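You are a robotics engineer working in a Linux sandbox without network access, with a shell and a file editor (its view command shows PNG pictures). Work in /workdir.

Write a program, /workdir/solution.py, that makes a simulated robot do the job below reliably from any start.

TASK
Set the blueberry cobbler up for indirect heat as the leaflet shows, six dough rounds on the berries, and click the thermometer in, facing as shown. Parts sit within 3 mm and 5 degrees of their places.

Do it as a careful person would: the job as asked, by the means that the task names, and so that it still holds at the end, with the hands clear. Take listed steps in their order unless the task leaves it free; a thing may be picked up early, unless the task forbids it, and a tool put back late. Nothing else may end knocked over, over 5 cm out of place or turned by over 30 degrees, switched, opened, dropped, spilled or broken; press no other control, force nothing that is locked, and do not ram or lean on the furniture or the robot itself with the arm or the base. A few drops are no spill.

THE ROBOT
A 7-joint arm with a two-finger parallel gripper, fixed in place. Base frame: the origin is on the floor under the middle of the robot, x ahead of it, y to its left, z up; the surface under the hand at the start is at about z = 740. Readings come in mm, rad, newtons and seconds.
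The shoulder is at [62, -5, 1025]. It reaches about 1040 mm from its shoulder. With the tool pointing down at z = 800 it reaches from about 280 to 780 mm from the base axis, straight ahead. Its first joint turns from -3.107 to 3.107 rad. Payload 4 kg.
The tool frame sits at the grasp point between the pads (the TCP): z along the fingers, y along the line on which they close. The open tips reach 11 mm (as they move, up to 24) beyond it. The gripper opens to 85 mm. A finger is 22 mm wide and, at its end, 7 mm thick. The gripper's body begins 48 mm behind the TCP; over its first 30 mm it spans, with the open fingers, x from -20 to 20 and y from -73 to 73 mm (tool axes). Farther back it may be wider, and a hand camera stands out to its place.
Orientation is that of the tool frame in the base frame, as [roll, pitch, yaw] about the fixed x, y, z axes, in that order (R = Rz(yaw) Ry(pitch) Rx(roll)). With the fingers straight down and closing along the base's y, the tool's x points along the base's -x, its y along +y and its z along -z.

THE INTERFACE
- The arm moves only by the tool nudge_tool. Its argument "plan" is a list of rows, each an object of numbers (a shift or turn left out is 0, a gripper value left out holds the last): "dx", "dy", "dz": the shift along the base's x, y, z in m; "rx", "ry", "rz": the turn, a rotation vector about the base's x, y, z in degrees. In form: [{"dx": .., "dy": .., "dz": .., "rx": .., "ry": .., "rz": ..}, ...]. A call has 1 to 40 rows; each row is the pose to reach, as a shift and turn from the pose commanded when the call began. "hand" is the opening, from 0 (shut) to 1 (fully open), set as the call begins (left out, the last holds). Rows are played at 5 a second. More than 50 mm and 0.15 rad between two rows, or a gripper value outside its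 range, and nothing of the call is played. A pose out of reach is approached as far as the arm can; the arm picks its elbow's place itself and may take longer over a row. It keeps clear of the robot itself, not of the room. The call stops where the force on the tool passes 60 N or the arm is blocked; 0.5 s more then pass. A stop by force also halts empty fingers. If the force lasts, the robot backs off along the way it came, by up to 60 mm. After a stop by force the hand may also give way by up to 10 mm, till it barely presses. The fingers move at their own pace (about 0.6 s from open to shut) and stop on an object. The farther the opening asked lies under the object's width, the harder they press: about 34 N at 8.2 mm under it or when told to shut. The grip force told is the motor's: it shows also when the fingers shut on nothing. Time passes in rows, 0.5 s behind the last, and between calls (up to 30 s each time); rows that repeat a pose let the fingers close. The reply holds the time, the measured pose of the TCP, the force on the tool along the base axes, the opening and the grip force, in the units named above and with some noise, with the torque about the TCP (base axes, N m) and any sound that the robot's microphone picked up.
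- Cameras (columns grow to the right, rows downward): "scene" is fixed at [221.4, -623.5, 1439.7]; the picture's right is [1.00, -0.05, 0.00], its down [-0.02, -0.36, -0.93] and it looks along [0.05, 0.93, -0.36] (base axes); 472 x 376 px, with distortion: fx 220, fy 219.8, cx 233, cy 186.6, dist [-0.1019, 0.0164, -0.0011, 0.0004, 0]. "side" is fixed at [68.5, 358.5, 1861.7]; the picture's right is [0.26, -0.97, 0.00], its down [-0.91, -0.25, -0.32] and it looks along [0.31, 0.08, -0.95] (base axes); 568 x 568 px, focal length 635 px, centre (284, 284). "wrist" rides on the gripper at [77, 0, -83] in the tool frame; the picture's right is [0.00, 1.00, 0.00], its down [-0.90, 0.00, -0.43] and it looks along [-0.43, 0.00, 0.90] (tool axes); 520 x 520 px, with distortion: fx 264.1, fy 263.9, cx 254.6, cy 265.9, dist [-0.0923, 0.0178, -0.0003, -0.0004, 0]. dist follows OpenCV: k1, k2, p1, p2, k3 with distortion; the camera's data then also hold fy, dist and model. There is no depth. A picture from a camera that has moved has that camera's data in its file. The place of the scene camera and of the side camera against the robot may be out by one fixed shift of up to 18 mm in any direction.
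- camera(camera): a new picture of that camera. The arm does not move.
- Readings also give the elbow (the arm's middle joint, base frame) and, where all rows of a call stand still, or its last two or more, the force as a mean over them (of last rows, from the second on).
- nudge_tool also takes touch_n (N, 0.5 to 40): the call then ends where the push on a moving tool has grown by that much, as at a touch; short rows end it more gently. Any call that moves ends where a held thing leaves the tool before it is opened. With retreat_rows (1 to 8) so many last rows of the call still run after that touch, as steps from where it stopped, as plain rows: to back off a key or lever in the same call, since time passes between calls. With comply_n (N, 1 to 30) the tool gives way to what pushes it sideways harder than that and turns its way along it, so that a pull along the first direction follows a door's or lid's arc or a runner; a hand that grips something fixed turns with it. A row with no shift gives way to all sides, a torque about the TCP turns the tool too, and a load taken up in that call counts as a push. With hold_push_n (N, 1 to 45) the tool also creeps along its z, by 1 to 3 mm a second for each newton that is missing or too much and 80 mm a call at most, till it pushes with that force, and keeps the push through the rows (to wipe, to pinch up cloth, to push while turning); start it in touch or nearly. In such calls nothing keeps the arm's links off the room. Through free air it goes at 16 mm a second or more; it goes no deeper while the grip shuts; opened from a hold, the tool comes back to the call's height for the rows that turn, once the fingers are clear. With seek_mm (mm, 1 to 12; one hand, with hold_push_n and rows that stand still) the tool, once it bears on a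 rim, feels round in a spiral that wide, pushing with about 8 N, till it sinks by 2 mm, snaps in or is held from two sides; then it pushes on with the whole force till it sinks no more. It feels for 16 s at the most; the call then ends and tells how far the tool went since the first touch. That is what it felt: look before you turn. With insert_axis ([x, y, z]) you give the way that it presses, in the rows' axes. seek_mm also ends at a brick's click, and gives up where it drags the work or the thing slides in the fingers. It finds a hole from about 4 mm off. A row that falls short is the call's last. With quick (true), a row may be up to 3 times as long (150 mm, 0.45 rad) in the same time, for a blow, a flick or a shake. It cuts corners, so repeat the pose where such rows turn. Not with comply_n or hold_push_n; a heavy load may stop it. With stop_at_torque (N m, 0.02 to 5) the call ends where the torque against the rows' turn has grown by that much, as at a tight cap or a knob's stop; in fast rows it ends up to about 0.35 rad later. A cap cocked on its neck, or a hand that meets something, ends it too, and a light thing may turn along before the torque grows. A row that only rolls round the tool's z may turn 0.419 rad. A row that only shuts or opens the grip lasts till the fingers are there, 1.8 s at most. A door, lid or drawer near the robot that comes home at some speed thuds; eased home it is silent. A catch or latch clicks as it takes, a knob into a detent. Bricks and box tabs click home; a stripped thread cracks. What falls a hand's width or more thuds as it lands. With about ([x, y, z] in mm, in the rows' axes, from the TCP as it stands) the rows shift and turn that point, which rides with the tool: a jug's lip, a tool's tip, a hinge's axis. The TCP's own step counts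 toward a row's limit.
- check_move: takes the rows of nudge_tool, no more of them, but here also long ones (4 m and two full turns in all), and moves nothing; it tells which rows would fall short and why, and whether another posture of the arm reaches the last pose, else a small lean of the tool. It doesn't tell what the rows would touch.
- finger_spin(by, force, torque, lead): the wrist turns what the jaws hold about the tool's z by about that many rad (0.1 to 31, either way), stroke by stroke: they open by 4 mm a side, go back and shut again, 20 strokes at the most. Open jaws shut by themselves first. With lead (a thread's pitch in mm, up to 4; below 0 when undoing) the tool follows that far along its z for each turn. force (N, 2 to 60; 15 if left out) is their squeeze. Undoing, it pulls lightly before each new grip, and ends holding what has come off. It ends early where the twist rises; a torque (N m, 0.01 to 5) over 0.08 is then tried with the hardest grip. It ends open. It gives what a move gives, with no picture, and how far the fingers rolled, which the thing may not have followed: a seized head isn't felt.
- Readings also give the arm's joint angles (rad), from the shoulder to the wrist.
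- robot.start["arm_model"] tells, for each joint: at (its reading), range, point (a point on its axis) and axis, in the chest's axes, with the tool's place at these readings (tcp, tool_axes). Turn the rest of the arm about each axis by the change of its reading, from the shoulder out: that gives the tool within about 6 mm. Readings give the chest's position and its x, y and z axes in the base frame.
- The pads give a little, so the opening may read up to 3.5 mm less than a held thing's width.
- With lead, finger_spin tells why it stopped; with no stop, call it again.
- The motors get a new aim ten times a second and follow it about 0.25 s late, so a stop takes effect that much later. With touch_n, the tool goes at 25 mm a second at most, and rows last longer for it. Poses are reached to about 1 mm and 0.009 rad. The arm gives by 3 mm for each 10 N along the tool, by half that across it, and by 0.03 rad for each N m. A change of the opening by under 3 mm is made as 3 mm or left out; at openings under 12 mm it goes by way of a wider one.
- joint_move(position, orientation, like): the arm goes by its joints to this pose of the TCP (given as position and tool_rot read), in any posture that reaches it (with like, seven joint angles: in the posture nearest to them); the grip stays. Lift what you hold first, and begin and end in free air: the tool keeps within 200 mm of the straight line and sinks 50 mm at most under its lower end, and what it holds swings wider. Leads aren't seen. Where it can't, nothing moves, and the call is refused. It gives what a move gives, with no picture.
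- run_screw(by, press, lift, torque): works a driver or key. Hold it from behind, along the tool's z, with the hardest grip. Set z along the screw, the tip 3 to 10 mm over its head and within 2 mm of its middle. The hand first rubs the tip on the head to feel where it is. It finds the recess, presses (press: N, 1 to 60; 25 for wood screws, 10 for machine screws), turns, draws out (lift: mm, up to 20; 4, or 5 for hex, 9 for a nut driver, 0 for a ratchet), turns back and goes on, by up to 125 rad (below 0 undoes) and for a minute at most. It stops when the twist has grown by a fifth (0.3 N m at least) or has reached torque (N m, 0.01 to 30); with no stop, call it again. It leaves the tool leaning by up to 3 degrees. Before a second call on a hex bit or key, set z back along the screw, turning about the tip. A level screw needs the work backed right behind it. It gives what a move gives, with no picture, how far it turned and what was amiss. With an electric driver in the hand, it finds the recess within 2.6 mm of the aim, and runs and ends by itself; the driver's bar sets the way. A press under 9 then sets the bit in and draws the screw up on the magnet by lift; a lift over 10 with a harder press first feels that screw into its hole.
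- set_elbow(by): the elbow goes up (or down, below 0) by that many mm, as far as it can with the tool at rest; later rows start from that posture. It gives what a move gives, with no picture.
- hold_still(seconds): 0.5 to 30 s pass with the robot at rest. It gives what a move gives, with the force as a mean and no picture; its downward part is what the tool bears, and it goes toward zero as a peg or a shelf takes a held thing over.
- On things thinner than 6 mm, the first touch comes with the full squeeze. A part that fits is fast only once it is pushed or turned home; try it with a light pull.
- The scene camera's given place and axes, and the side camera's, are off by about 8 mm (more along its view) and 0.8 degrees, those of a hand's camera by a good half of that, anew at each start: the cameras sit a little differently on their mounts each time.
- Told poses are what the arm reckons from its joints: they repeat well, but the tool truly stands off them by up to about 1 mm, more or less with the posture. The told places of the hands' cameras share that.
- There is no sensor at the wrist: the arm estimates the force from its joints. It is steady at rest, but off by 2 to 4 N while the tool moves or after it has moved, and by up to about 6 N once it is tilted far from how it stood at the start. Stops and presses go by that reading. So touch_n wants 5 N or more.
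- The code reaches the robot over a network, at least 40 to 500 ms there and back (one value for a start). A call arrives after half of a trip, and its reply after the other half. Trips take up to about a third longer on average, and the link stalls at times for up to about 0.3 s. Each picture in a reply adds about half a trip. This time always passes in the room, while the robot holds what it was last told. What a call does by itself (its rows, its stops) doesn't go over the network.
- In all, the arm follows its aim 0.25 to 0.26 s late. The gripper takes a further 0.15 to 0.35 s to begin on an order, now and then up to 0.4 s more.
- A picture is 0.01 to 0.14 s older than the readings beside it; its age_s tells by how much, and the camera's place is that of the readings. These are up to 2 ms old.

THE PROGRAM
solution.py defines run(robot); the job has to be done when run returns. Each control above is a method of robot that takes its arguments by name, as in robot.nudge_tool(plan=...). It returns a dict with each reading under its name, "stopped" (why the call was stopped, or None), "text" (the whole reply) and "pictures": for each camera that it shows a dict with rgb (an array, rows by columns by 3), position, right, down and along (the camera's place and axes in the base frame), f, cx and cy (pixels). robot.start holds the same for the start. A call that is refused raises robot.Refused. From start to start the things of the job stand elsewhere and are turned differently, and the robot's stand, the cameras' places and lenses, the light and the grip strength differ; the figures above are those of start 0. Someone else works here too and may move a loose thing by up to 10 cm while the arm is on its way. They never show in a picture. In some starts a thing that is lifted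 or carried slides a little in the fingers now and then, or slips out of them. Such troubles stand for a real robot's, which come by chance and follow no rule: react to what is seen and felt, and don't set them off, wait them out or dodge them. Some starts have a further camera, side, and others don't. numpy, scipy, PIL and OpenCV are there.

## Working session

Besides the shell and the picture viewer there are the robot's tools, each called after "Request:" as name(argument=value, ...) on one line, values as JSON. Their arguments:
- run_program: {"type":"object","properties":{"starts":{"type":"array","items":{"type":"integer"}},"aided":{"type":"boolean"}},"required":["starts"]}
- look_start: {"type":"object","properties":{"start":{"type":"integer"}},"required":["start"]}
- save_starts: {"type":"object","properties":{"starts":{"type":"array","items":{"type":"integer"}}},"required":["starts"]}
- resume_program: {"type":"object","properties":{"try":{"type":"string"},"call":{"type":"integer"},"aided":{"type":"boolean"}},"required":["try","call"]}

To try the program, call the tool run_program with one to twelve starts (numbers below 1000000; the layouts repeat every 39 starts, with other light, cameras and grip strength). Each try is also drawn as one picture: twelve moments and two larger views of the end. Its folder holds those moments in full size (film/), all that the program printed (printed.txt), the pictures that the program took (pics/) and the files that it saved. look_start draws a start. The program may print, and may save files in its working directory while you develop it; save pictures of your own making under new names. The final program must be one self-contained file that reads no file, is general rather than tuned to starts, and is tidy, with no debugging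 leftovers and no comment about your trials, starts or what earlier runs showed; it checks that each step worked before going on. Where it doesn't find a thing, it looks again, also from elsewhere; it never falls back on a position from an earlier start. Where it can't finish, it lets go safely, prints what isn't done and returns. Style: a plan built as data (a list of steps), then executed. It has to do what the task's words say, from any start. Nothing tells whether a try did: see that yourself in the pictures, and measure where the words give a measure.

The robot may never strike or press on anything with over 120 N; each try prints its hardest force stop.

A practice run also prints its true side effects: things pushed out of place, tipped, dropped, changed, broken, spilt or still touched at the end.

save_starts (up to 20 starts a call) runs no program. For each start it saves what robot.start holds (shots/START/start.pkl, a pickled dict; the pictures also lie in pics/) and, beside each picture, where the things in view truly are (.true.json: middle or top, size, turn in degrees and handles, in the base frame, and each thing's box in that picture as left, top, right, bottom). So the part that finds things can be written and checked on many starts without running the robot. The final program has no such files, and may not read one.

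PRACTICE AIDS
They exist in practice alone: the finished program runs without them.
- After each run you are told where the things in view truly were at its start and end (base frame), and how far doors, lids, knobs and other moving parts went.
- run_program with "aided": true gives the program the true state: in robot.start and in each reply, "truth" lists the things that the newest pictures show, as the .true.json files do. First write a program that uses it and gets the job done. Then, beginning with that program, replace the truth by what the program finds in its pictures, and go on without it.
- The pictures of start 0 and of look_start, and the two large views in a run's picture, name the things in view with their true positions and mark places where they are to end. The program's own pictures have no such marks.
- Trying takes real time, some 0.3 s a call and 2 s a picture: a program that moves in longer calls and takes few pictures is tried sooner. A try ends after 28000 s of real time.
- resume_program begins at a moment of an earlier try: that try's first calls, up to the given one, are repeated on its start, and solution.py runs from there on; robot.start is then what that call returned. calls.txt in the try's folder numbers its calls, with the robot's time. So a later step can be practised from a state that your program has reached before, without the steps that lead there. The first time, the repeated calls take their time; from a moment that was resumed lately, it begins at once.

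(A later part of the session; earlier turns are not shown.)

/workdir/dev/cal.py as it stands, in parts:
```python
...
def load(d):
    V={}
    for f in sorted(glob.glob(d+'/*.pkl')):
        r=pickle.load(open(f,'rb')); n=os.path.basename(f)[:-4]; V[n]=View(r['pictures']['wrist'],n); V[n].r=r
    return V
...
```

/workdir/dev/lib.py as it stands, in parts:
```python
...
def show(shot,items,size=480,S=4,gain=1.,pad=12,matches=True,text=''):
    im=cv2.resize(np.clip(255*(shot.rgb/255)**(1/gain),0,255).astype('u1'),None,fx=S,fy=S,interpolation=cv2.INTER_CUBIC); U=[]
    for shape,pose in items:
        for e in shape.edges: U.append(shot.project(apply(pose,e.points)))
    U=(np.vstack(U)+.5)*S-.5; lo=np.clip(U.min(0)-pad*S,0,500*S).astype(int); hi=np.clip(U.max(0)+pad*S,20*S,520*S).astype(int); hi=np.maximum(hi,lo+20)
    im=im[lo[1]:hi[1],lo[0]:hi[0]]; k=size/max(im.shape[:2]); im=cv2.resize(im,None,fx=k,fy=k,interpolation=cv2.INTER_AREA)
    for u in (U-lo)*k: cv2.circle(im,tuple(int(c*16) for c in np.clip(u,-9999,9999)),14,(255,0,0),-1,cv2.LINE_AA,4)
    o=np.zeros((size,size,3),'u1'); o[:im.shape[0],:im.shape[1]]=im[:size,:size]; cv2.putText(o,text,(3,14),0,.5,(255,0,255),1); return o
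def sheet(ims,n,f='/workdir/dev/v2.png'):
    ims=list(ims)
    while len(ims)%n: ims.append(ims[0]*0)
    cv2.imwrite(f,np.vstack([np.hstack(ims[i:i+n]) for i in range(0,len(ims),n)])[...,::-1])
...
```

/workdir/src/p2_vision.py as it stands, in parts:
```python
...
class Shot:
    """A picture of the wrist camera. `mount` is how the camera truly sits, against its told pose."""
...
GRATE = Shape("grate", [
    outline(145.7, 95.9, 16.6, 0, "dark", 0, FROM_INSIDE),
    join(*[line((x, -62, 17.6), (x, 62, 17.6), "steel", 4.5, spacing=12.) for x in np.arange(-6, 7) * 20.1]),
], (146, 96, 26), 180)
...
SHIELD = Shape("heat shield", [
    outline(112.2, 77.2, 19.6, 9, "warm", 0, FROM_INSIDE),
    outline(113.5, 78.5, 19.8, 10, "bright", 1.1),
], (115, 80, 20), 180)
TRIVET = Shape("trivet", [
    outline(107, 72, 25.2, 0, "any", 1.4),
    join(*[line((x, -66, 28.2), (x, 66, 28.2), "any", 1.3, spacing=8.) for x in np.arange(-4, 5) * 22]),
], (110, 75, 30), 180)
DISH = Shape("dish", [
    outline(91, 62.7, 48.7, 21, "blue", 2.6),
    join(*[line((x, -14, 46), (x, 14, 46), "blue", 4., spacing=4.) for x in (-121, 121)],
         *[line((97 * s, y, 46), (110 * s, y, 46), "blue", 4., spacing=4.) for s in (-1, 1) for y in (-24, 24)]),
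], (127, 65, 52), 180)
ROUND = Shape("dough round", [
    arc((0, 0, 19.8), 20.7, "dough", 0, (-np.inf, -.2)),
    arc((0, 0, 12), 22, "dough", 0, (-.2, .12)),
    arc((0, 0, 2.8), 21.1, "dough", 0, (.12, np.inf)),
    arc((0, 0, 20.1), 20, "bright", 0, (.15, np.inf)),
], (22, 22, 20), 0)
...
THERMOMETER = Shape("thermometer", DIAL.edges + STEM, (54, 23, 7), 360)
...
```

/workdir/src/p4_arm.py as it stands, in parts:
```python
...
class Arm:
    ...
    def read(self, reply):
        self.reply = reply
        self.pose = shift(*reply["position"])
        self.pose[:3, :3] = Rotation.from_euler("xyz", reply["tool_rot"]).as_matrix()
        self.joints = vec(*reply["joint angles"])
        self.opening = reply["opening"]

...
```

```bash
cd /workdir; cat runs/016_start0/log.txt | cut -c1-220
```

```text
== finding the grate and the parts t 0.00
far view 15 0.81
grate [545.3 507.8 739.4] 89.02 0.91 (0.18 0.80) 9
    seek leaflet (0.96 0.93 0.58)
  #9 found leaflet [676.6 503.1 743.4] tilt 0.1 
    seek heat shield (0.95 0.66 0.63)
  #9 found heat shield [520.8 812.1 739.4] tilt 0.0 err [-0.2  0.1 -0.6] yaw -0.2 truetilt 0
    seek dish (0.80 0.31 0.44)
  #9 found dish [370.8 182.1 739.4] tilt 0.0 err [ 1.8  0.1 -0.6] yaw -0.0 truetilt 0
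    seek trivet (0.87 0.72 0.70)
  #9 found trivet [638.4 142.2 739.4] tilt 0.0 err [ 0.4  0.2 -0.6] yaw -0.3 truetilt 0
    seek dough round (0.86 0.89 0.72)
  #9 found dough round [381.6 414.3 747.4] tilt 0.0 err [ 0.6 -0.7 -0.6] yaw 0.0 truetilt 0
    seek dough round (0.86 0.72 0.73)
  #9 found dough round [381.9 490.3 747.4] tilt 0.0 err [-0.1 -0.7 -0.6] yaw 0.0 truetilt 0
    seek dough round (0.72 0.73 0.86)
  #9 found dough round [388.  614.  743.7] tilt 11.8 err [-0.3 -1.  -1.5] yaw 0.0 truetilt 16
    seek dough round (0.72 0.73 0.89)
  #9 found dough round [288.2 605.2 747.4] tilt 0.0 err [ 0.2 -0.8 -0.6] yaw 0.0 truetilt 0
    seek dough round (0.72 0.73 0.21)
  #9 found dough round [307.8 414.9 747.4] tilt 0.0 err [ 0.8 -0.1 -0.6] yaw 0.0 truetilt 0
    seek dough round (0.72 0.21 0.31)
  #9 found dough round [308.2 490.8 747.4] tilt 0.0 err [ 0.2 -0.2 -0.6] yaw 0.0 truetilt 0
    seek thermometer (0.94 0.39 0.28 0.36 0.07 0.18 0.32 0.36 0.44 0.35 0.43 0.19 0.16 0.34 0.20 0.43 0.19 0.35 0.20 0.43 0.29 0.19 0.07 0.43 0.10 0.16 0.17 0.07 0.44 0.20 0.35 0.05 0.30 0.93 0.09 0.44 0.47 0.92 0.44 0.1
  #9 found thermometer [274.3 695.6 747.1] tilt 0.0 err [ 0.8 -0.7 -0.9] yaw 0.9 truetilt 91
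    seek block (0.94 0.50 0.46)
  #9 found block [324.7 735.1 739.4] tilt 0.0 
    seek board (0.78 0.47 0.47)
  #9 found board [345.3 491.2 736.5] tilt 0.9 err [ 0.4  0.2 -3.5] yaw 0.4 truetilt 0
== freeing the parts to be lifted t 39.30
== the heat shield on the grate t 39.30
    seek heat shield (0.85 0.85 0.70 0.58 0.86 0.74 0.43)
  #10 top heat shield [521.3 812.6 739.4] tilt 0.0 err [ 0.3  0.6 -0.6] yaw -0.2 truetilt 0
  grip heat shield lean 45 (0.60 0.25 0.23)
  near 0.92 (0.70 0.58)
  #11 near heat shield [521.6 812.7 739.4] tilt 0.0 err [ 0.6  0.7 -0.6] yaw -0.3 truetilt 0
  grip heat shield lean 45 (0.60 0.23 0.23)
  shut 2.70 29.50 (-0.30 -0.30 -1.30) [-0.2  0.5  0.1]
  #12 hold 0.98 slip [ 2.1  0.4 -3.5] [ 1.3 -2.1  0.3] 3.20 30.10 err [ 0.9 -1.   3.2] yaw 0.3 truetilt 1
  way (20 -50 -87 0 1) 15.77
  #13 hold 0.96 slip [-0.1  0.1  4.7] [0.6 0.1 0.1] 3.20 29.30 err [ 2.1  0.2 -0.5] yaw 0.6 truetilt 2
  lowered [ 1.  -0.  -1.2] (-0.30 -1.40 4.20)
  grate 0.99 (0.22 0.01)
  #14 sits heat shield (0 0) 0.78 [-2.1  0.2 -0. ] err [-0.5  0.2  0.4] yaw -0.0 truetilt 0
    seek heat shield (0.95 0.95 0.64 0.50)
  #15 top heat shield [544.  522.6 756.1] tilt 0.1 err [ 0.   0.6 -0.9] yaw -0.0 truetilt 0
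  grip heat shield lean 0 (0.00 0.31 0.19)
  near 0.94 (0.35 0.08)
  #16 near heat shield [544.1 522.4 756.2] tilt 0.1 err [ 0.2  0.4 -0.8] yaw -0.0 truetilt 0
  grip heat shield lean 0 (0.00 0.26 0.19)
  shut 2.70 29.70 (-0.70 -0.60 -1.50) [-0.1  0.  -0.3]
  #17 hold 0.81 slip [ 4.6 -0.9  8.3] [-2.4 -1.4  1.4] 2.70 29.50 err [-0.6  2.  -4.8] yaw -1.4 truetilt 1
  way (0 0 1 0 1) 20.00
  #18 hold 0.81 slip [-1.5  0.1 -0.9] [ 0.4  0.7 -0.3] 3.20 29.70 err [-1.3  1.6 -3.9] yaw -0.7 truetilt 4
  lowered [-0.7  0.5 -1.3] (-3.70 0.30 1.00)
  grate 0.99 (0.11 0.01)
  #19 sits heat shield (0 0) 0.84 [-0.4 -0.6 -0.1] err [-0.7 -0.6  0.4] yaw -0.1 truetilt 0
== the trivet in the shield t 123.10
    seek trivet (0.99 0.99 0.76 0.72 0.76 0.55 0.64)
  #20 top trivet [637.9 141.8 739.4] tilt 0.0 err [-0.1 -0.2 -0.6] yaw -0.2 truetilt 0
  grip trivet lean 12 (0.12 0.09 0.04)
  near 0.87 (0.34 0.12)
  #21 near trivet [637.8 141.9 739.4] tilt 0.0 err [-0.2 -0.1 -0.6] yaw -0.3 truetilt 0
  grip trivet lean 12 (0.12 0.04 0.04)
  shut 48.10 34.00 (-0.60 -1.10 0.70) [ 0.3 -0.4  0.7]
  #22 hold 0.82 slip [ 2.8 -1.1  0.3] [-0.8 -1.   0.2] 48.10 33.50 err [ 1.8 -2.  -0.5] yaw -0.6 truetilt 0
  way (20 60 66 0.40 1) 14.66
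  #23 hold 0.78 slip [-6.  -0.1 -0.6] [-0.4  0.9 -0.5] 48.10 34.10 err [-2.4  1.  -1.2] yaw 0.3 truetilt 1
  lowered [-0.6 -0.3 -0.8] (0.00 -1.00 2.60)
  grate 0.98 (0.54 0.03)
  #24 sits heat shield (0 0) 0.00 [-0.2 -0.1 -0.1] err [-1.7 -0.6  0.4] yaw -0.1 truetilt 0
  #24 sits trivet (0 0) 0.86 [ 2.  -1.8  0.4] err [-0.4 -1.3  0.4] yaw 0.5 truetilt 0
    seek trivet (0.89)
  #25 top trivet [547.4 519.8 761.4] tilt 0.0 err [-0.6 -1.2  0.4] yaw 0.1 truetilt 0
  grip trivet lean 12 (0.12 0.07 0.04)
  near 0.86 (0.96 0.27)
  #26 near trivet [547.4 519.8 761.4] tilt 0.0 err [-0.6 -1.2  0.4] yaw 0.2 truetilt 0
  grip trivet lean 12 (0.12 0.04 0.04)
  shut 48.10 33.50 (-2.70 -2.00 0.10) [-0.1  0.1  0.3]
  #27 hold 0.83 slip [4.  0.7 2.1] [-0.1  0.3  0.1] 48.10 34.10 err [ 4.5 -0.8 -0.8] yaw 0.1 truetilt 0
  way (0 0 0 0 1) 20.00
  #28 hold 0.78 slip [-4.7 -1.  -0.4] [-1.1 -0.3 -0.4] 48.10 33.20 err [-0.8 -0.1 -1.6] yaw -0.2 truetilt 0
    nudge 183.90 stopped in row 4: the force on the tool changed by as much as was asked; the commanded pose now lies on the row's line, as far along as the tool got ()  (8.56 0.65) (-1.20 0.40 3.50) 48.10 33.50
  lowered [0.9 1.6 5.5] (-1.20 0.40 3.50)
  grate 0.99 (0.60 0.04)
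  #29 sits heat shield (0 0) 0.00 [-0.4 -0.7 -0.1] err [-1.7 -0.6  0.4] yaw -0.1 truetilt 0
  #29 sits trivet (0 0) 0.73 [-1.   1.2 -0.1] err [-0.3  0.3 -7.6] yaw -0.1 truetilt 6
== the dish on the trivet t 189.30
    seek dish (0.98 0.98 0.46 0.45 0.34 0.33 0.30)
  #30 top dish [369.5 182.1 739.4] tilt 0.0 err [ 0.5  0.1 -0.6] yaw -0.0 truetilt 0
  grip dish lean 8 (0.00 0.11 0.02)
  near 0.79 (1.69 1.48)
  #31 near dish [369.9 181.7 739.4] tilt 0.0 err [ 0.9 -0.3 -0.6] yaw 0.3 truetilt 0
  grip dish lean 8 (0.00 0.04 0.02)
  shut 3.50 30.60 (0.80 -1.40 0.60) [-0.3  0.2  0.2]
  #32 hold 0.75 slip [ 1.6 -0.8  6.5] [ 0.9 -0.4  0.7] 3.50 30.40 err [ 0.8 -0.9 -4.2] yaw -0.2 truetilt 4
  way (0 0 166 0 1) 20.00
  #33 hold 0.76 slip [-1.2  0.2 -1.3] [ 1.7  0.1 -0.1] 4.10 30.50 err [-0.2  0.9 -3. ] yaw -0.4 truetilt 4
    nudge 224.70 stopped in row 3: the force on the tool changed by as much as was asked; the commanded pose now lies on the row's line, as far along as the tool got ()  (10.82 0.12) (-0.50 -1.10 -5.20) 4.10 30.10
  lowered [ 0.4 -0.1  7.9] (-0.50 -1.10 -5.20)
  grate 0.00 (0.00 0.00)
  #34 sits heat shield (0 0) 0.00 [ -5.5 -41.   -0.5] err [-1.7 -0.6  0.4] yaw -0.1 truetilt 0
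  #34 sits dish (0 0) 0.36 [ -4.8 -40.4  -0.5] err [-2.1  4.2 -7.6] yaw 0.0 truetilt 6
  #34 sits trivet (0 0) 0.00 [ -6.1 -39.1  -0.5] err [ 0.7  0.3 -7.6] yaw -0.1 truetilt 6
    seek dish (0.77 0.78 0.31 0.30)
  #35 top dish [543.9 521.  800.8] tilt 6.5 err [-0.2 -0.3  1.7] yaw -0.1 truetilt 6
  grip dish lean 8 (0.00 0.12 0.06)
  near 0.80 (3.37 2.00)
  #36 near dish [543.8 522.6 797.8] tilt 6.4 err [-0.3  0.7 -1.4] yaw 0.1 truetilt 6
  grip dish lean 8 (0.00 0.06 0.06)
  shut 3.50 30.60 (-0.70 -1.00 0.30) [0.8 0.5 0.4]
  #37 hold 0.77 slip [0.7 0.1 4.8] [0.8 0.1 0.7] 3.50 30.90 err [-0.5  1.3 -4. ] yaw -0.6 truetilt 10
  way (0 0 1 0 1) 20.00
  #38 hold 0.78 slip [-0.5  0.4 -0.4] [ 0.7  0.3 -0.1] 3.50 30.80 err [ 0.2  0.4 -3. ] yaw -0.3 truetilt 3
    nudge 256.80 stopped in row 4: the force on the tool changed by as much as was asked; the commanded pose now lies on the row's line, as far along as the tool got ()  (10.55 0.23) (-1.50 -0.80 -6.00) 3.50 31.10
  lowered [-0.2  0.7  7.7] (-1.50 -0.80 -6.00)
  grate 0.00 (0.00 0.00)
  #39 sits heat shield (0 0) 0.00 [ 4.9 -9.8 -0.1] err [-1.7 -0.6  0.4] yaw -0.1 truetilt 0
  #39 sits dish (0 0) 0.33 [10.2 31.9  0.4] err [-1.5  2.8 -7.6] yaw 0.1 truetilt 6
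  #39 sits trivet (0 0) 0.00 [ 4.3 -7.9 -0.1] err [ 0.7  0.3 -7.6] yaw -0.1 truetilt 6
    seek dish (0.86 0.88 0.42 0.35)
  #40 top dish [548.4 562.9 799.3] tilt 5.9 err [ 0.  -0.1  0.1] yaw -0.2 truetilt 6
  grip dish lean 13 (0.25 0.06 0.02)
  near 0.86 (2.10 0.27)
  #41 near dish [546.6 563.1 799. ] tilt 8.2 err [-0.7  0.  -0.3] yaw -0.0 truetilt 6
  grip dish lean 13 (0.25 0.04 0.02)
  shut 4.10 31.30 (-2.00 -1.80 0.70) [ 0.1  0.6 -0.1]
  #42 hold 0.79 slip [-0.1  0.8  9.5] [11.9 -0.3  0.9] 5.10 32.00 err [ 0.4  1.3 -5. ] yaw -0.0 truetilt 22
  way (0 0 -2 0 1) 20.00
  #43 hold 0.70 slip [ 0.9 -0.3  0.8] [ 7.6 -2.7  0.3] 5.90 32.80 err [ 0.6  1.4 -3.4] yaw 0.0 truetilt 9
    nudge 285.40 stopped in row 3: the force on the tool changed by as much as was asked; the commanded pose now lies on the row's line, as far along as the tool got ()  (13.16 0.27) (-2.00 -1.00 -2.30) 6.50 33.80
  lowered [ 0.7  0.2 10.1] (-2.00 -1.00 -2.30)
  grate 0.00 (0.00 0.00)
  #44 sits heat shield (0 0) 0.00 [-0.3 -0.4 -0.1] err [-1.7 -0.6  0.4] yaw -0.1 truetilt 0
  #44 sits dish (0 0) 0.34 [-4.5  9.6 -0.2] err [ 1.9  4.1 -8.6] yaw 0.6 truetilt 6
  #44 sits trivet (0 0) 0.00 [-0.9  1.5 -0.1] err [ 1.7  0.3 -7.6] yaw -0.1 truetilt 6
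    seek dish (0.90 0.90 0.52 0.51)
  #45 top dish [536.5 528.9 800.8] tilt 5.5 err [0.  0.1 0.7] yaw 0.5 truetilt 6
  grip dish lean 8 (0.00 0.08 0.02)
  near 0.78 (2.36 0.75)
  #46 near dish [535.4 529.7 799. ] tilt 6.5 err [-0.6  0.7 -1.1] yaw 0.3 truetilt 6
  grip dish lean 8 (0.00 0.06 0.02)
  shut 3.50 30.40 (-1.30 -2.40 0.70) [-0.1  0.  -0.2]
  #47 hold 0.81 slip [ 0.3 -0.3  4.7] [ 1.  -0.1  0.1] 3.50 30.10 err [ 0.1  0.5 -3.6] yaw 0.2 truetilt 10
  way (0 0 1 0 1) 20.00
  #48 hold 0.73 slip [ 0.2 -0.7  0.5] [ 0.9 -0.1  0.3] 4.10 30.40 err [-0.2  1.4 -4. ] yaw -0.5 truetilt 3
    nudge 316.90 stopped in row 3: the force on the tool changed by as much as was asked; the commanded pose now lies on the row's line, as far along as the tool got ()  (10.46 0.29) (-1.50 -2.10 -4.30) 3.50 30.10
  lowered [-0.1  0.4  7.4] (-1.50 -2.10 -4.30)
  grate 1.00 (0.23 0.21)
  #49 sits heat shield (0 0) 0.00 [-0.5 -0.4 -0.3] err [-1.7 -0.6  0.4] yaw -0.1 truetilt 0
  #49 sits dish (0 0) 0.36 [-0.3  0.4  0.1] err [-1.6  4.1 -7.6] yaw -0.7 truetilt 6
  #49 sits trivet (0 0) 0.00 [-1.1  1.5 -0.3] err [ 3.7  1.3 -7.6] yaw -0.1 truetilt 6
!! Trouble with the dish on the trivet: the dish doesn't come to sit in its place.
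    seek dish (0.84 0.85 0.45 0.32)
  #50 top dish [542.9 521.1 800.3] tilt 7.8 err [ 0.5 -0.6  1.1] yaw -0.2 truetilt 6
  grip dish lean 8 (0.00 0.12 0.02)
  near 0.80 (2.86 2.56)
  #51 near dish [543.1 522.4 797.9] tilt 6.9 err [ 0.2  0.6 -1.3] yaw -0.3 truetilt 6
  grip dish lean 8 (0.00 0.06 0.02)
  shut 3.50 30.40 (-2.90 -0.60 0.20) [-0.8  0.6  0.2]
  #52 hold 0.78 slip [ 0.3 -1.3  5. ] [1.  0.1 0.5] 3.50 30.40 err [-0.4  0.7 -3.2] yaw 0.2 truetilt 11
  way (0 0 0 0 1) 20.00
  #53 hold 0.76 slip [-0.8  0.6 -7.7] [ 5.6  0.6 -0.4] 4.10 31.10 err [-2.1  0.8  1.5] yaw 0.1 truetilt 5
    nudge 349.30 stopped in row 3: the force on the tool changed by as much as was asked; the commanded pose now lies on the row's line, as far along as the tool got ()  (16.65 0.37) (-2.00 -1.90 -2.80) 3.50 29.90
  lowered [ 0.5 -1.4 13.4] (-2.00 -1.90 -2.80)
  grate 0.00 (0.00 0.00)
  #54 sits heat shield (0 0) 0.00 [ 8.  16.7 -1. ] err [-1.7 -0.6  0.4] yaw -0.1 truetilt 0
  #54 sits dish (0 0) 0.37 [ 9.  15.8 -0.9] err [-0.4  3.9 -6.6] yaw -0.1 truetilt 6
  #54 sits trivet (0 0) 0.00 [ 7.4 18.7 -1. ] err [ 5.7  0.3 -7.6] yaw -0.1 truetilt 6
    seek dish (0.86 0.86 0.46 0.47)
  #55 top dish [547.  520.3 800.3] tilt 5.6 err [0.5 0.2 2.1] yaw -0.0 truetilt 6
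  grip dish lean 8 (0.00 0.07 0.02)
  near 0.81 (3.43 0.30)
  #56 near dish [549.1 520.6 798.7] tilt 2.4 err [1.  1.2 0.7] yaw -0.2 truetilt 6
  grip dish lean 8 (0.00 0.03 0.02)
  shut 6.50 34.00 (-2.20 -1.40 2.90) [0.7 0.1 1.8]
  #57 hold 0.71 slip [-1.3  1.7 -8.2] [ 5.6  1.3 -0.5] 3.50 30.10 err [-2.4  1.6  2.9] yaw 0.4 truetilt 6
  way (0 0 0 0 1) 20.00
  #58 hold 0.75 slip [ 2.2 -1.1 11.5] [-5.1 -1.4  1.4] 3.50 30.40 err [ 0.4  1.5 -3.7] yaw -0.6 truetilt 2
    nudge 382.70 stopped in row 4: the force on the tool changed by as much as was asked; the commanded pose now lies on the row's line, as far along as the tool got ()  (10.57 0.47) (-1.40 -1.30 -6.70) 4.10 30.50
  lowered [-0.2  0.3  7.5] (-1.40 -1.30 -6.70)
  grate 0.00 (0.00 0.00)
  #59 sits heat shield (0 0) 0.00 [-0.5 -0.1 -0.2] err [-1.7 -0.6  0.4] yaw -0.1 truetilt 0
  #59 sits dish (0 0) 0.37 [ -8.7 -16.5   1. ] err [-1.6  4.3 -7.6] yaw 0.2 truetilt 6
  #59 sits trivet (0 0) 0.00 [-1.1  1.9 -0.2] err [ 6.7  1.3 -7.6] yaw -0.1 truetilt 6
    seek dish (0.95 0.95 0.49 0.40)
  #60 top dish [536.2 501.2 800.6] tilt 6.5 err [-0.8 -0.7  1.4] yaw 0.2 truetilt 6
  grip dish lean 8 (0.00 0.06 0.02)
  near 0.80 (2.69 0.99)
  #61 near dish [536.9 502.5 797.2] tilt 4.5 err [-1.   0.6 -1.9] yaw 0.3 truetilt 6
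  grip dish lean 8 (0.00 0.02 0.02)
  shut 3.50 29.80 (0.80 -0.40 2.00) [1.7 0.8 3. ]
  #62 hold 0.76 slip [0.7 1.3 2.5] [ 1.4  0.2 -0. ] 3.50 30.20 err [ 0.   1.3 -3.4] yaw 0.2 truetilt 9
  way (0 0 -1 0 1) 20.00
  #63 hold 0.68 slip [-0.6  1.7 -6.5] [ 3.9  1.1 -0.9] 4.10 30.60 err [-1.1  1.9 -0.7] yaw 0.7 truetilt 3
  lowered [ 0.5 -0.3 -2.5] (-1.80 -0.60 -6.70)
  grate 1.00 (1.04 0.02)
  #64 sits heat shield (0 0) 0.00 [-0.2 -1.1 -0.1] err [-1.7 -0.6  0.4] yaw -0.1 truetilt 0
  #64 sits dish (0 0) 0.66 [ 1.1 -2.7 -0.7] err [-0.5  0.7  2.4] yaw 0.4 truetilt 2
  #64 sits trivet (0 0) 0.00 [-0.8  0.9 -0.1] err [10.7  2.3  2.4] yaw -1.1 truetilt 2
    seek dish (0.91 0.91 0.46 0.46)
  #65 top dish [546.8 519.  791.4] tilt 0.0 err [-0.2  0.   2.4] yaw 0.5 truetilt 2
  grip dish lean 8 (0.00 0.05 0.02)
  near 0.81 (3.19 2.52)
  #66 near dish [547.2 520.3 789.4] tilt 0.6 err [0.1 1.5 0.4] yaw 0.3 truetilt 2
  grip dish lean 8 (0.00 0.02 0.02)
  shut 4.10 30.70 (-4.20 -0.60 0.80) [-0.3  0.6  1. ]
  #67 hold 0.68 slip [ 1.3 -0.6 10.8] [13.6  0.4  0.1] 5.70 33.10 err [ 1.4  2.6 -6.2] yaw 0.3 truetilt 17
  way (0 0 1 0 1) 20.00
  #68 hold 0.66 slip [-2.3  2.9 -2.1] [14.2  1.1 -1. ] 7.60 33.30 err [ 1.6  1.2 -4.6] yaw 0.7 truetilt 15
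  lowered [ 0.2 -0.3 -3. ] (-1.60 -0.80 -4.90)
  grate 0.97 (0.10 0.02)
  #69 sits heat shield (0 0) 0.00 [-0.2 -1.  -0.2] err [-1.7 -0.6  0.4] yaw -0.1 truetilt 0
  #69 sits dish (0 0) 0.61 [-2.5  0.4 -0.7] err [-1.  -0.2  2.4] yaw 0.4 truetilt 2
  #69 sits trivet (0 0) 0.00 [-0.8  1.  -0.2] err [10.7  2.3  2.4] yaw -0.1 truetilt 2
== the front middle dough round t 458.50
    seek dough round (0.84 0.84 0.24 0.18 0.25 0.17 0.15)
  #70 top dough round [288.6 605.5 752.2] tilt 1.7 err [ 0.4 -0.6  4.1] yaw 0.0 truetilt 0
  grip dough round lean 12 (0.12 0.02 0.06)
  near 0.86 (2.20 1.09)
  #71 near dough round [288.3 605.  747.4] tilt 0.0 err [ 0.3 -1.  -0.6] yaw 0.0 truetilt 0
  grip dough round lean 12 (0.12 0.02 0.06)
  shut 41.60 1.20 (-1.40 -1.00 1.50) [-0.  -0.3  0.5]
  #72 hold 0.54 slip [0.5 0.1 0.3] [-1.   2.8 -0.2] 41.60 0.90 err [-0.2  0.4 -0.5] yaw 0.0 truetilt 0
  way (20 0 -61 0 1) 20.00
!! Trouble with the front middle dough round: the dough round isn't in the fingers.
    seek dough round (0.14 0.30 0.38 0.38 1.00 0.32 0.41)
  #73 top dough round [506.2 523.2 825.4] tilt 0.0 err [0.2 0.2 3.4] yaw 0.0 truetilt 2
  grip dough round lean 12 (0.12 0.10 0.06)
  near 0.88 (2.52 4.37)
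  #74 near dough round [508.3 522.9 824.5] tilt 5.3 err [ 1.4 -0.1  2.4] yaw 0.0 truetilt 2
  grip dough round lean 12 (0.12 0.08 0.06)
    nudge 500.20 stopped in row 3: the held thing left the tool; the commanded pose is now the measured one ()  (0.46 0.00) (-1.30 0.40 -1.60) 41.30 0.70
  shut 41.30 0.70 (-1.30 0.40 -1.60) [ 0.4  0.4 -0.4]
  #75 hold 0.58 slip [ 2.2 -0.1  1.5] [ -0.1 -12.8  -0. ] 41.30 0.90 err [ 1.4 -0.4  1.9] yaw 0.0 truetilt 2
  way (0 0 7 0 1) 20.00
  #76 hold 0.70 slip [ 0.2 -0.6  0.3] [-6.5 -0.4 -0.2] 41.30 1.30 err [ 1.6 -0.1  1.8] yaw 0.0 truetilt 9
  lowered [ 0.1  0.2 -1.1] (-1.70 -0.20 3.10)
  grate 1.00 (0.54 0.05)
  #77 sits heat shield (0 0) 0.00 [-0.3 -0.5 -0.2] err [-1.7 -0.6  0.4] yaw -0.1 truetilt 0
  #77 sits dish (0 0) 0.63 [-2.5  0.8 -0.7] err [-0.9 -0.3  2.4] yaw 0.5 truetilt 2
  #77 sits trivet (0 0) 0.00 [-0.9  1.5 -0.2] err [10.7  2.3  2.4] yaw -0.1 truetilt 2
  #77 sits dough round (0 -28) 0.82 [-2.  -0.9  0. ] err [ 0.4 -0.   3.4] yaw 0.0 truetilt 2
    seek dough round (0.97 0.33 0.32 0.26 0.97 0.33 0.27)
  #78 top dough round [513.9 522.2 825.4] tilt 0.0 err [-0.1  0.2  3.4] yaw 0.0 truetilt 2
  grip dough round lean 12 (0.12 0.08 0.06)
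  near 0.92 (2.34 4.11)
  #79 near dough round [515.6 521.8 823.9] tilt 5.2 err [0.8 0.2 1.9] yaw 0.0 truetilt 2
  grip dough round lean 12 (0.12 0.09 0.06)
  shut 41.60 1.40 (-1.80 0.40 1.60) [-0.2 -0.4 -0. ]
  #80 hold 0.70 slip [0.  1.1 0.7] [2.  1.3 0.4] 41.60 1.20 err [ 1.  -0.9  1.1] yaw 0.0 truetilt 2
  way (0 0 7 0 1) 20.00
  #81 hold 0.70 slip [ 3.1 -0.7  1.9] [ -0.4 -18.7  -0.2] 41.60 0.80 err [1.3 0.1 0.7] yaw 0.0 truetilt 5
  lowered [-0.3 -0.1 -1.6] (-2.10 0.50 0.10)
  grate 1.00 (0.19 0.05)
  #82 sits heat shield (0 0) 0.00 [-0.1 -0.4 -0.2] err [-1.7 -0.6  0.4] yaw -0.1 truetilt 0
  #82 sits dish (0 0) 0.60 [-2.5  0.8 -0.7] err [-1.  -0.4  2.4] yaw 0.4 truetilt 2
  #82 sits trivet (0 0) 0.00 [-0.7  1.5 -0.2] err [10.7  2.3  2.4] yaw -0.1 truetilt 2
  #82 sits dough round (0 -28) 0.90 [-0.6 -0.4  0. ] err [ 0.6 -0.5  2.4] yaw 0.0 truetilt 2
== the front left dough round t 547.60
    seek dough round (0.88 0.90 0.20 0.18 0.17 0.12 0.13)
  #83 top dough round [388.2 616.5 747.4] tilt 0.0 err [ 0.2 -0.5  2.4] yaw 0.0 truetilt 16
  grip dough round lean 12 (0.12 0.01 0.74)
  near 0.47 (4.44 0.24)
  #84 near dough round [388.2 613.  746.1] tilt 16.4 err [ 0.3 -1.1  0.7] yaw 0.0 truetilt 16
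  grip dough round lean 35 (0.35 0.03 0.48)
    nudge 562.80 stopped in row 3: the held thing left the tool; the commanded pose is now the measured one ()  (0.62 0.00) (-0.50 -0.10 0.70) 41.60 2.00
  shut 41.60 2.00 (-0.50 -0.10 0.70) [ 0.2  0.3 -0.1]
  #85 hold 0.74 slip [-3.4  0.4  4.1] [-0.1  0.8 -0. ] 41.30 1.50 err [-0.8 -2.7 -4.5] yaw 0.0 truetilt 16
  way (20 0 51 0 1) 20.00
  #86 hold 0.62 slip [ 3.9  0.3 -3.4] [0.1 1.7 0. ] 41.30 1.40 err [0.5 0.1 0.2] yaw 0.0 truetilt 0
  lowered [ 0.6 -0.6 -1. ] (-0.40 -0.60 -0.90)
  grate 1.00 (0.21 0.07)
  #87 sits heat shield (0 0) 0.00 [-0.1 -0.6 -0.1] err [-1.7 -0.6  0.4] yaw -0.1 truetilt 0
  #87 sits dish (0 0) 0.64 [-2.5  0.5 -0.7] err [-1.2 -0.4  2.4] yaw 0.3 truetilt 2
  #87 sits trivet (0 0) 0.00 [-0.7  1.3 -0.1] err [10.7  2.3  2.4] yaw -0.1 truetilt 2
  #87 sits dough round (-56 -28) 0.79 [ 0.2 -2.8  0. ] err [ 0.6 -1.9  2.4] yaw 0.0 truetilt 2
  #87 sits dough round (0 -28) 0.91 [-0.7 -0.3  0. ] err [ 0.4 -0.4  2.4] yaw 0.0 truetilt 2
    seek dough round (0.94 0.29 0.27 0.25 0.94 0.27 0.00)
  #88 top dough round [517.2 577.4 825.4] tilt 0.0 err [ 0.2 -0.6  2.4] yaw 0.0 truetilt 2
  grip dough round lean 45 (0.45 0.78 0.35)
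  near 0.88 (2.18 0.26)
  #89 near dough round [517.2 577.4 825.4] tilt 0.0 err [ 0.2 -0.6  2.4] yaw 0.0 truetilt 2
  grip dough round lean 45 (0.45 0.73 0.35)
    nudge 611.50 stopped in row 3: the held thing left the tool; the commanded pose is now the measured one ()  (0.67 0.14) (0.10 0.80 -0.80) 50.50 0.00
  shut 50.50 0.00 (0.10 0.80 -0.80) [-0.8  0.8 -1.1]
!! Trouble with the front left dough round: the dough round isn't in the fingers.
    seek dough round (0.90 0.31 0.33 0.29 0.90 0.26 0.32)
  #90 top dough round [516.8 578.4 828.1] tilt 2.6 err [-0.6  0.   5.1] yaw 0.0 truetilt 2
  grip dough round lean 45 (0.45 0.61 0.36)
  near 0.83 (0.55 0.12)
  #91 near dough round [514.6 578.2 827.5] tilt 9.3 err [-0.8  0.2  4.4] yaw 0.0 truetilt 2
  grip dough round lean 24 (0.24 0.49 0.65)
  near 0.93 (2.26 0.91)
  #92 near dough round [518.1 580.4 825.3] tilt 10.9 err [0.2 0.8 2.1] yaw 0.0 truetilt 2
  grip dough round lean 12 (0.42 0.96 0.74)
  near 0.89 (1.71 3.09)
  #93 near dough round [517.2 578.6 825.4] tilt 0.0 err [0.2 0.6 2.4] yaw 0.0 truetilt 2
  shut 41.30 1.30 (0.50 -0.80 1.00) [0.8 0.7 1.8]
!! Trouble with the front left dough round: the dough round isn't in the fingers.
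    seek dough round (0.79 0.18 0.27 0.32 0.93 0.28 0.32)
    seek dough round (0.88 0.22 0.49 0.39 0.88 0.25 0.34)
  #95 top dough round [515.5 578.9 828. ] tilt 1.8 err [ 0.3 -0.4  5. ] yaw 0.0 truetilt 2
  grip dough round lean 45 (0.45 0.66 0.36)
  near 0.88 (0.24 0.13)
  #96 near dough round [515.7 578.8 827.6] tilt 2.5 err [ 0.3 -0.3  4.6] yaw 0.0 truetilt 2
  grip dough round lean 45 (0.45 0.67 0.36)
  shut 41.30 1.00 (-0.40 1.30 0.00) [ 0.1 -0.2  0.1]
!! Trouble with the front left dough round: the dough round isn't in the fingers.
    seek dough round (0.15 0.27 0.25 0.21 0.88 0.24 0.27)
    seek dough round (0.91 0.35 0.20 0.34 0.88 0.26 0.31)
  #98 top dough round [502.9 593.9 838.8] tilt 9.4 err [-0.5  0.3  7.7] yaw 0.0 truetilt 147
  grip dough round lean 35 (0.35 0.05 0.48)
  near 0.83 (1.75 0.03)
  #99 near dough round [504.3 594.1 838.5] tilt 4.4 err [-0.1  0.6  7.5] yaw 0.0 truetilt 147
  grip dough round lean 35 (0.35 0.07 0.48)
  shut 41.30 0.00 (-0.20 -0.90 0.50) [ 0.7 -0.3 -0.6]
!! Trouble with the front left dough round: the dough round isn't in the fingers.
    seek dough round (0.88 0.34 0.23 0.23 0.93 0.29 0.30)
  #100 top dough round [506.5 594.9 839.1] tilt 9.0 err [0.2 0.2 8. ] yaw 0.0 truetilt 150
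  grip dough round lean 12 (0.12 0.07 0.74)
  near 0.64 (3.50 0.78)
  #101 near dough round [507.5 597.  837. ] tilt 14.1 err [1.1 1.  5.7] yaw 0.0 truetilt 150
  grip dough round lean 12 (0.12 0.09 0.74)
  shut 41.30 0.00 (-1.80 -0.50 0.50) [ 0.3 -0.2 -0.2]
!! Trouble with the front left dough round: the dough round isn't in the fingers.
    seek dough round (0.99 0.28 0.26 0.19 0.97 0.15 0.23)
  #102 top dough round [506.3 595.4 840.3] tilt 7.5 err [0.4 0.6 9.2] yaw 0.0 truetilt 150
  grip dough round lean 12 (0.12 0.04 0.74)
  near 0.58 (4.48 0.57)
  #103 near dough round [505.8 597.7 835.2] tilt 14.7 err [0.5 1.2 3.8] yaw 0.0 truetilt 150
  grip dough round lean 12 (0.12 0.08 0.74)
  shut 41.30 0.00 (-0.90 0.70 1.50) [0.7 0.6 0.3]
!! Trouble with the front left dough round: the dough round isn't in the fingers.
!! Not done: the front left dough round; the front right dough round; the back middle dough round; the back left dough round; the back right dough round; the thermometer clicked in, facing the front; the last look over t
```

View /workdir/runs/016_start0/film.png

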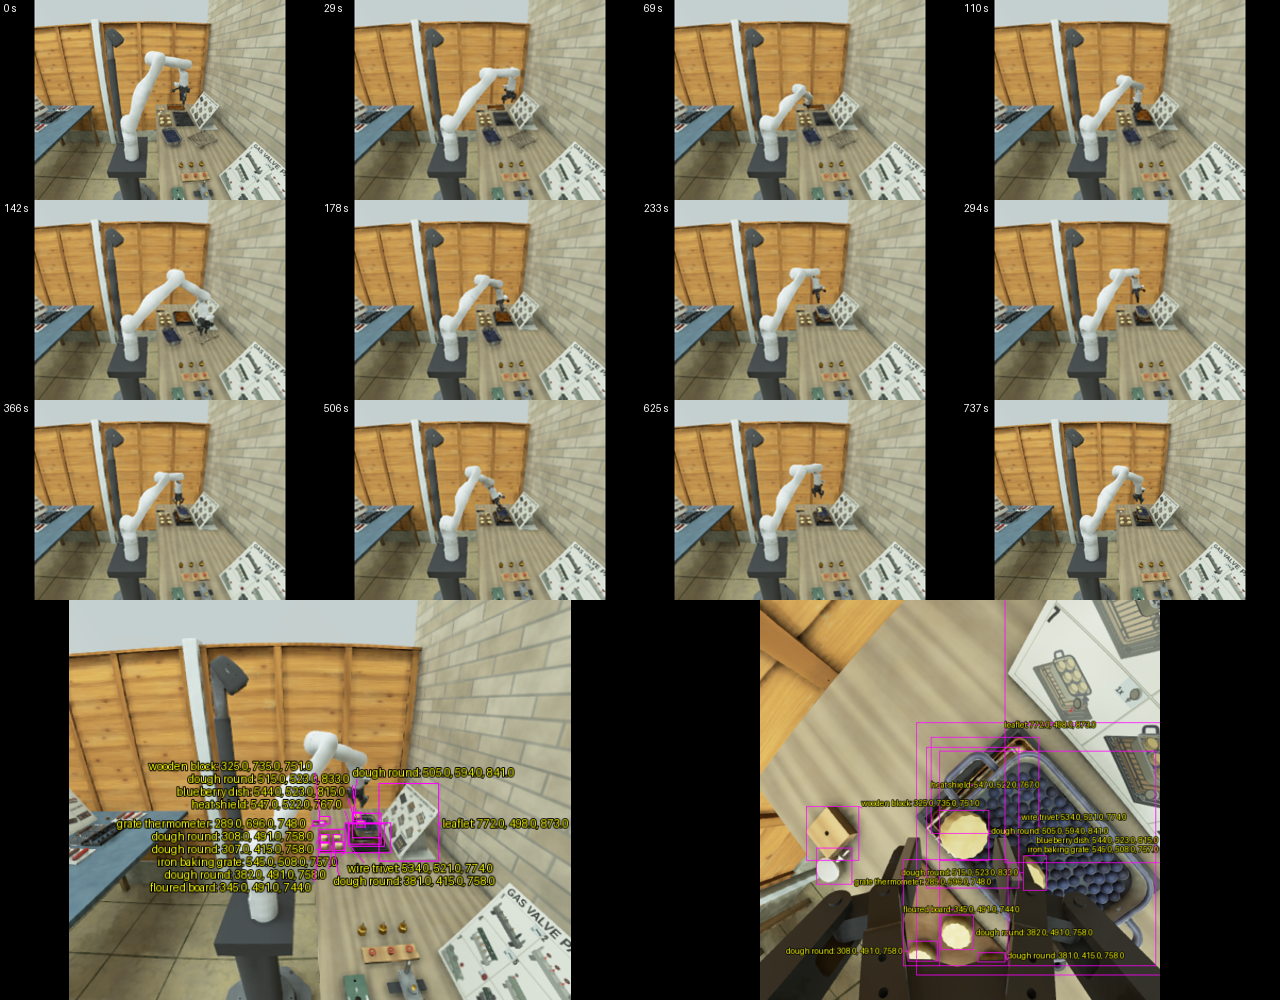

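```bash
cd /workdir
cat >> dev/lib.py <<'E'
def stream(f):
    out=[]; f=open(f,'rb')
    while True:
        try: out.append(pickle.load(f))
        except EOFError: return out
def shots_of(run):
    D=stream(f'/workdir/runs/{run}/shots.pkl'); mount=D[-1]['mount']; S={}
    for d in D:
        pic=dict(d['pic']); pic['rgb']=cv2.imdecode(pic['rgb'],1)
        s=Shot(pic,d['opening'],mount); s.truth=d['truth']; s.arm=d['tool']; s.t=d['t']; S[d['n']]=s
    return S
SHAPES={s.name:s for s in (GRATE,SHIELD,TRIVET,DISH,ROUND,THERMOMETER)}
E
cat > dev/a1.py <<'E'
exec(open('/workdir/dev/lib.py').read())
S=shots_of('016_start0'); H={h['n']:h for h in stream('/workdir/runs/016_start0/holds.pkl')}
sheet([show(S[n],[(SHAPES[H[n]['name']],H[n]['expected'])],size=520,pad=200,text=str(n)) for n in (12,17,22,27,28,32)],3)
E
python3 dev/a1.py
```

```text
(no output)
```

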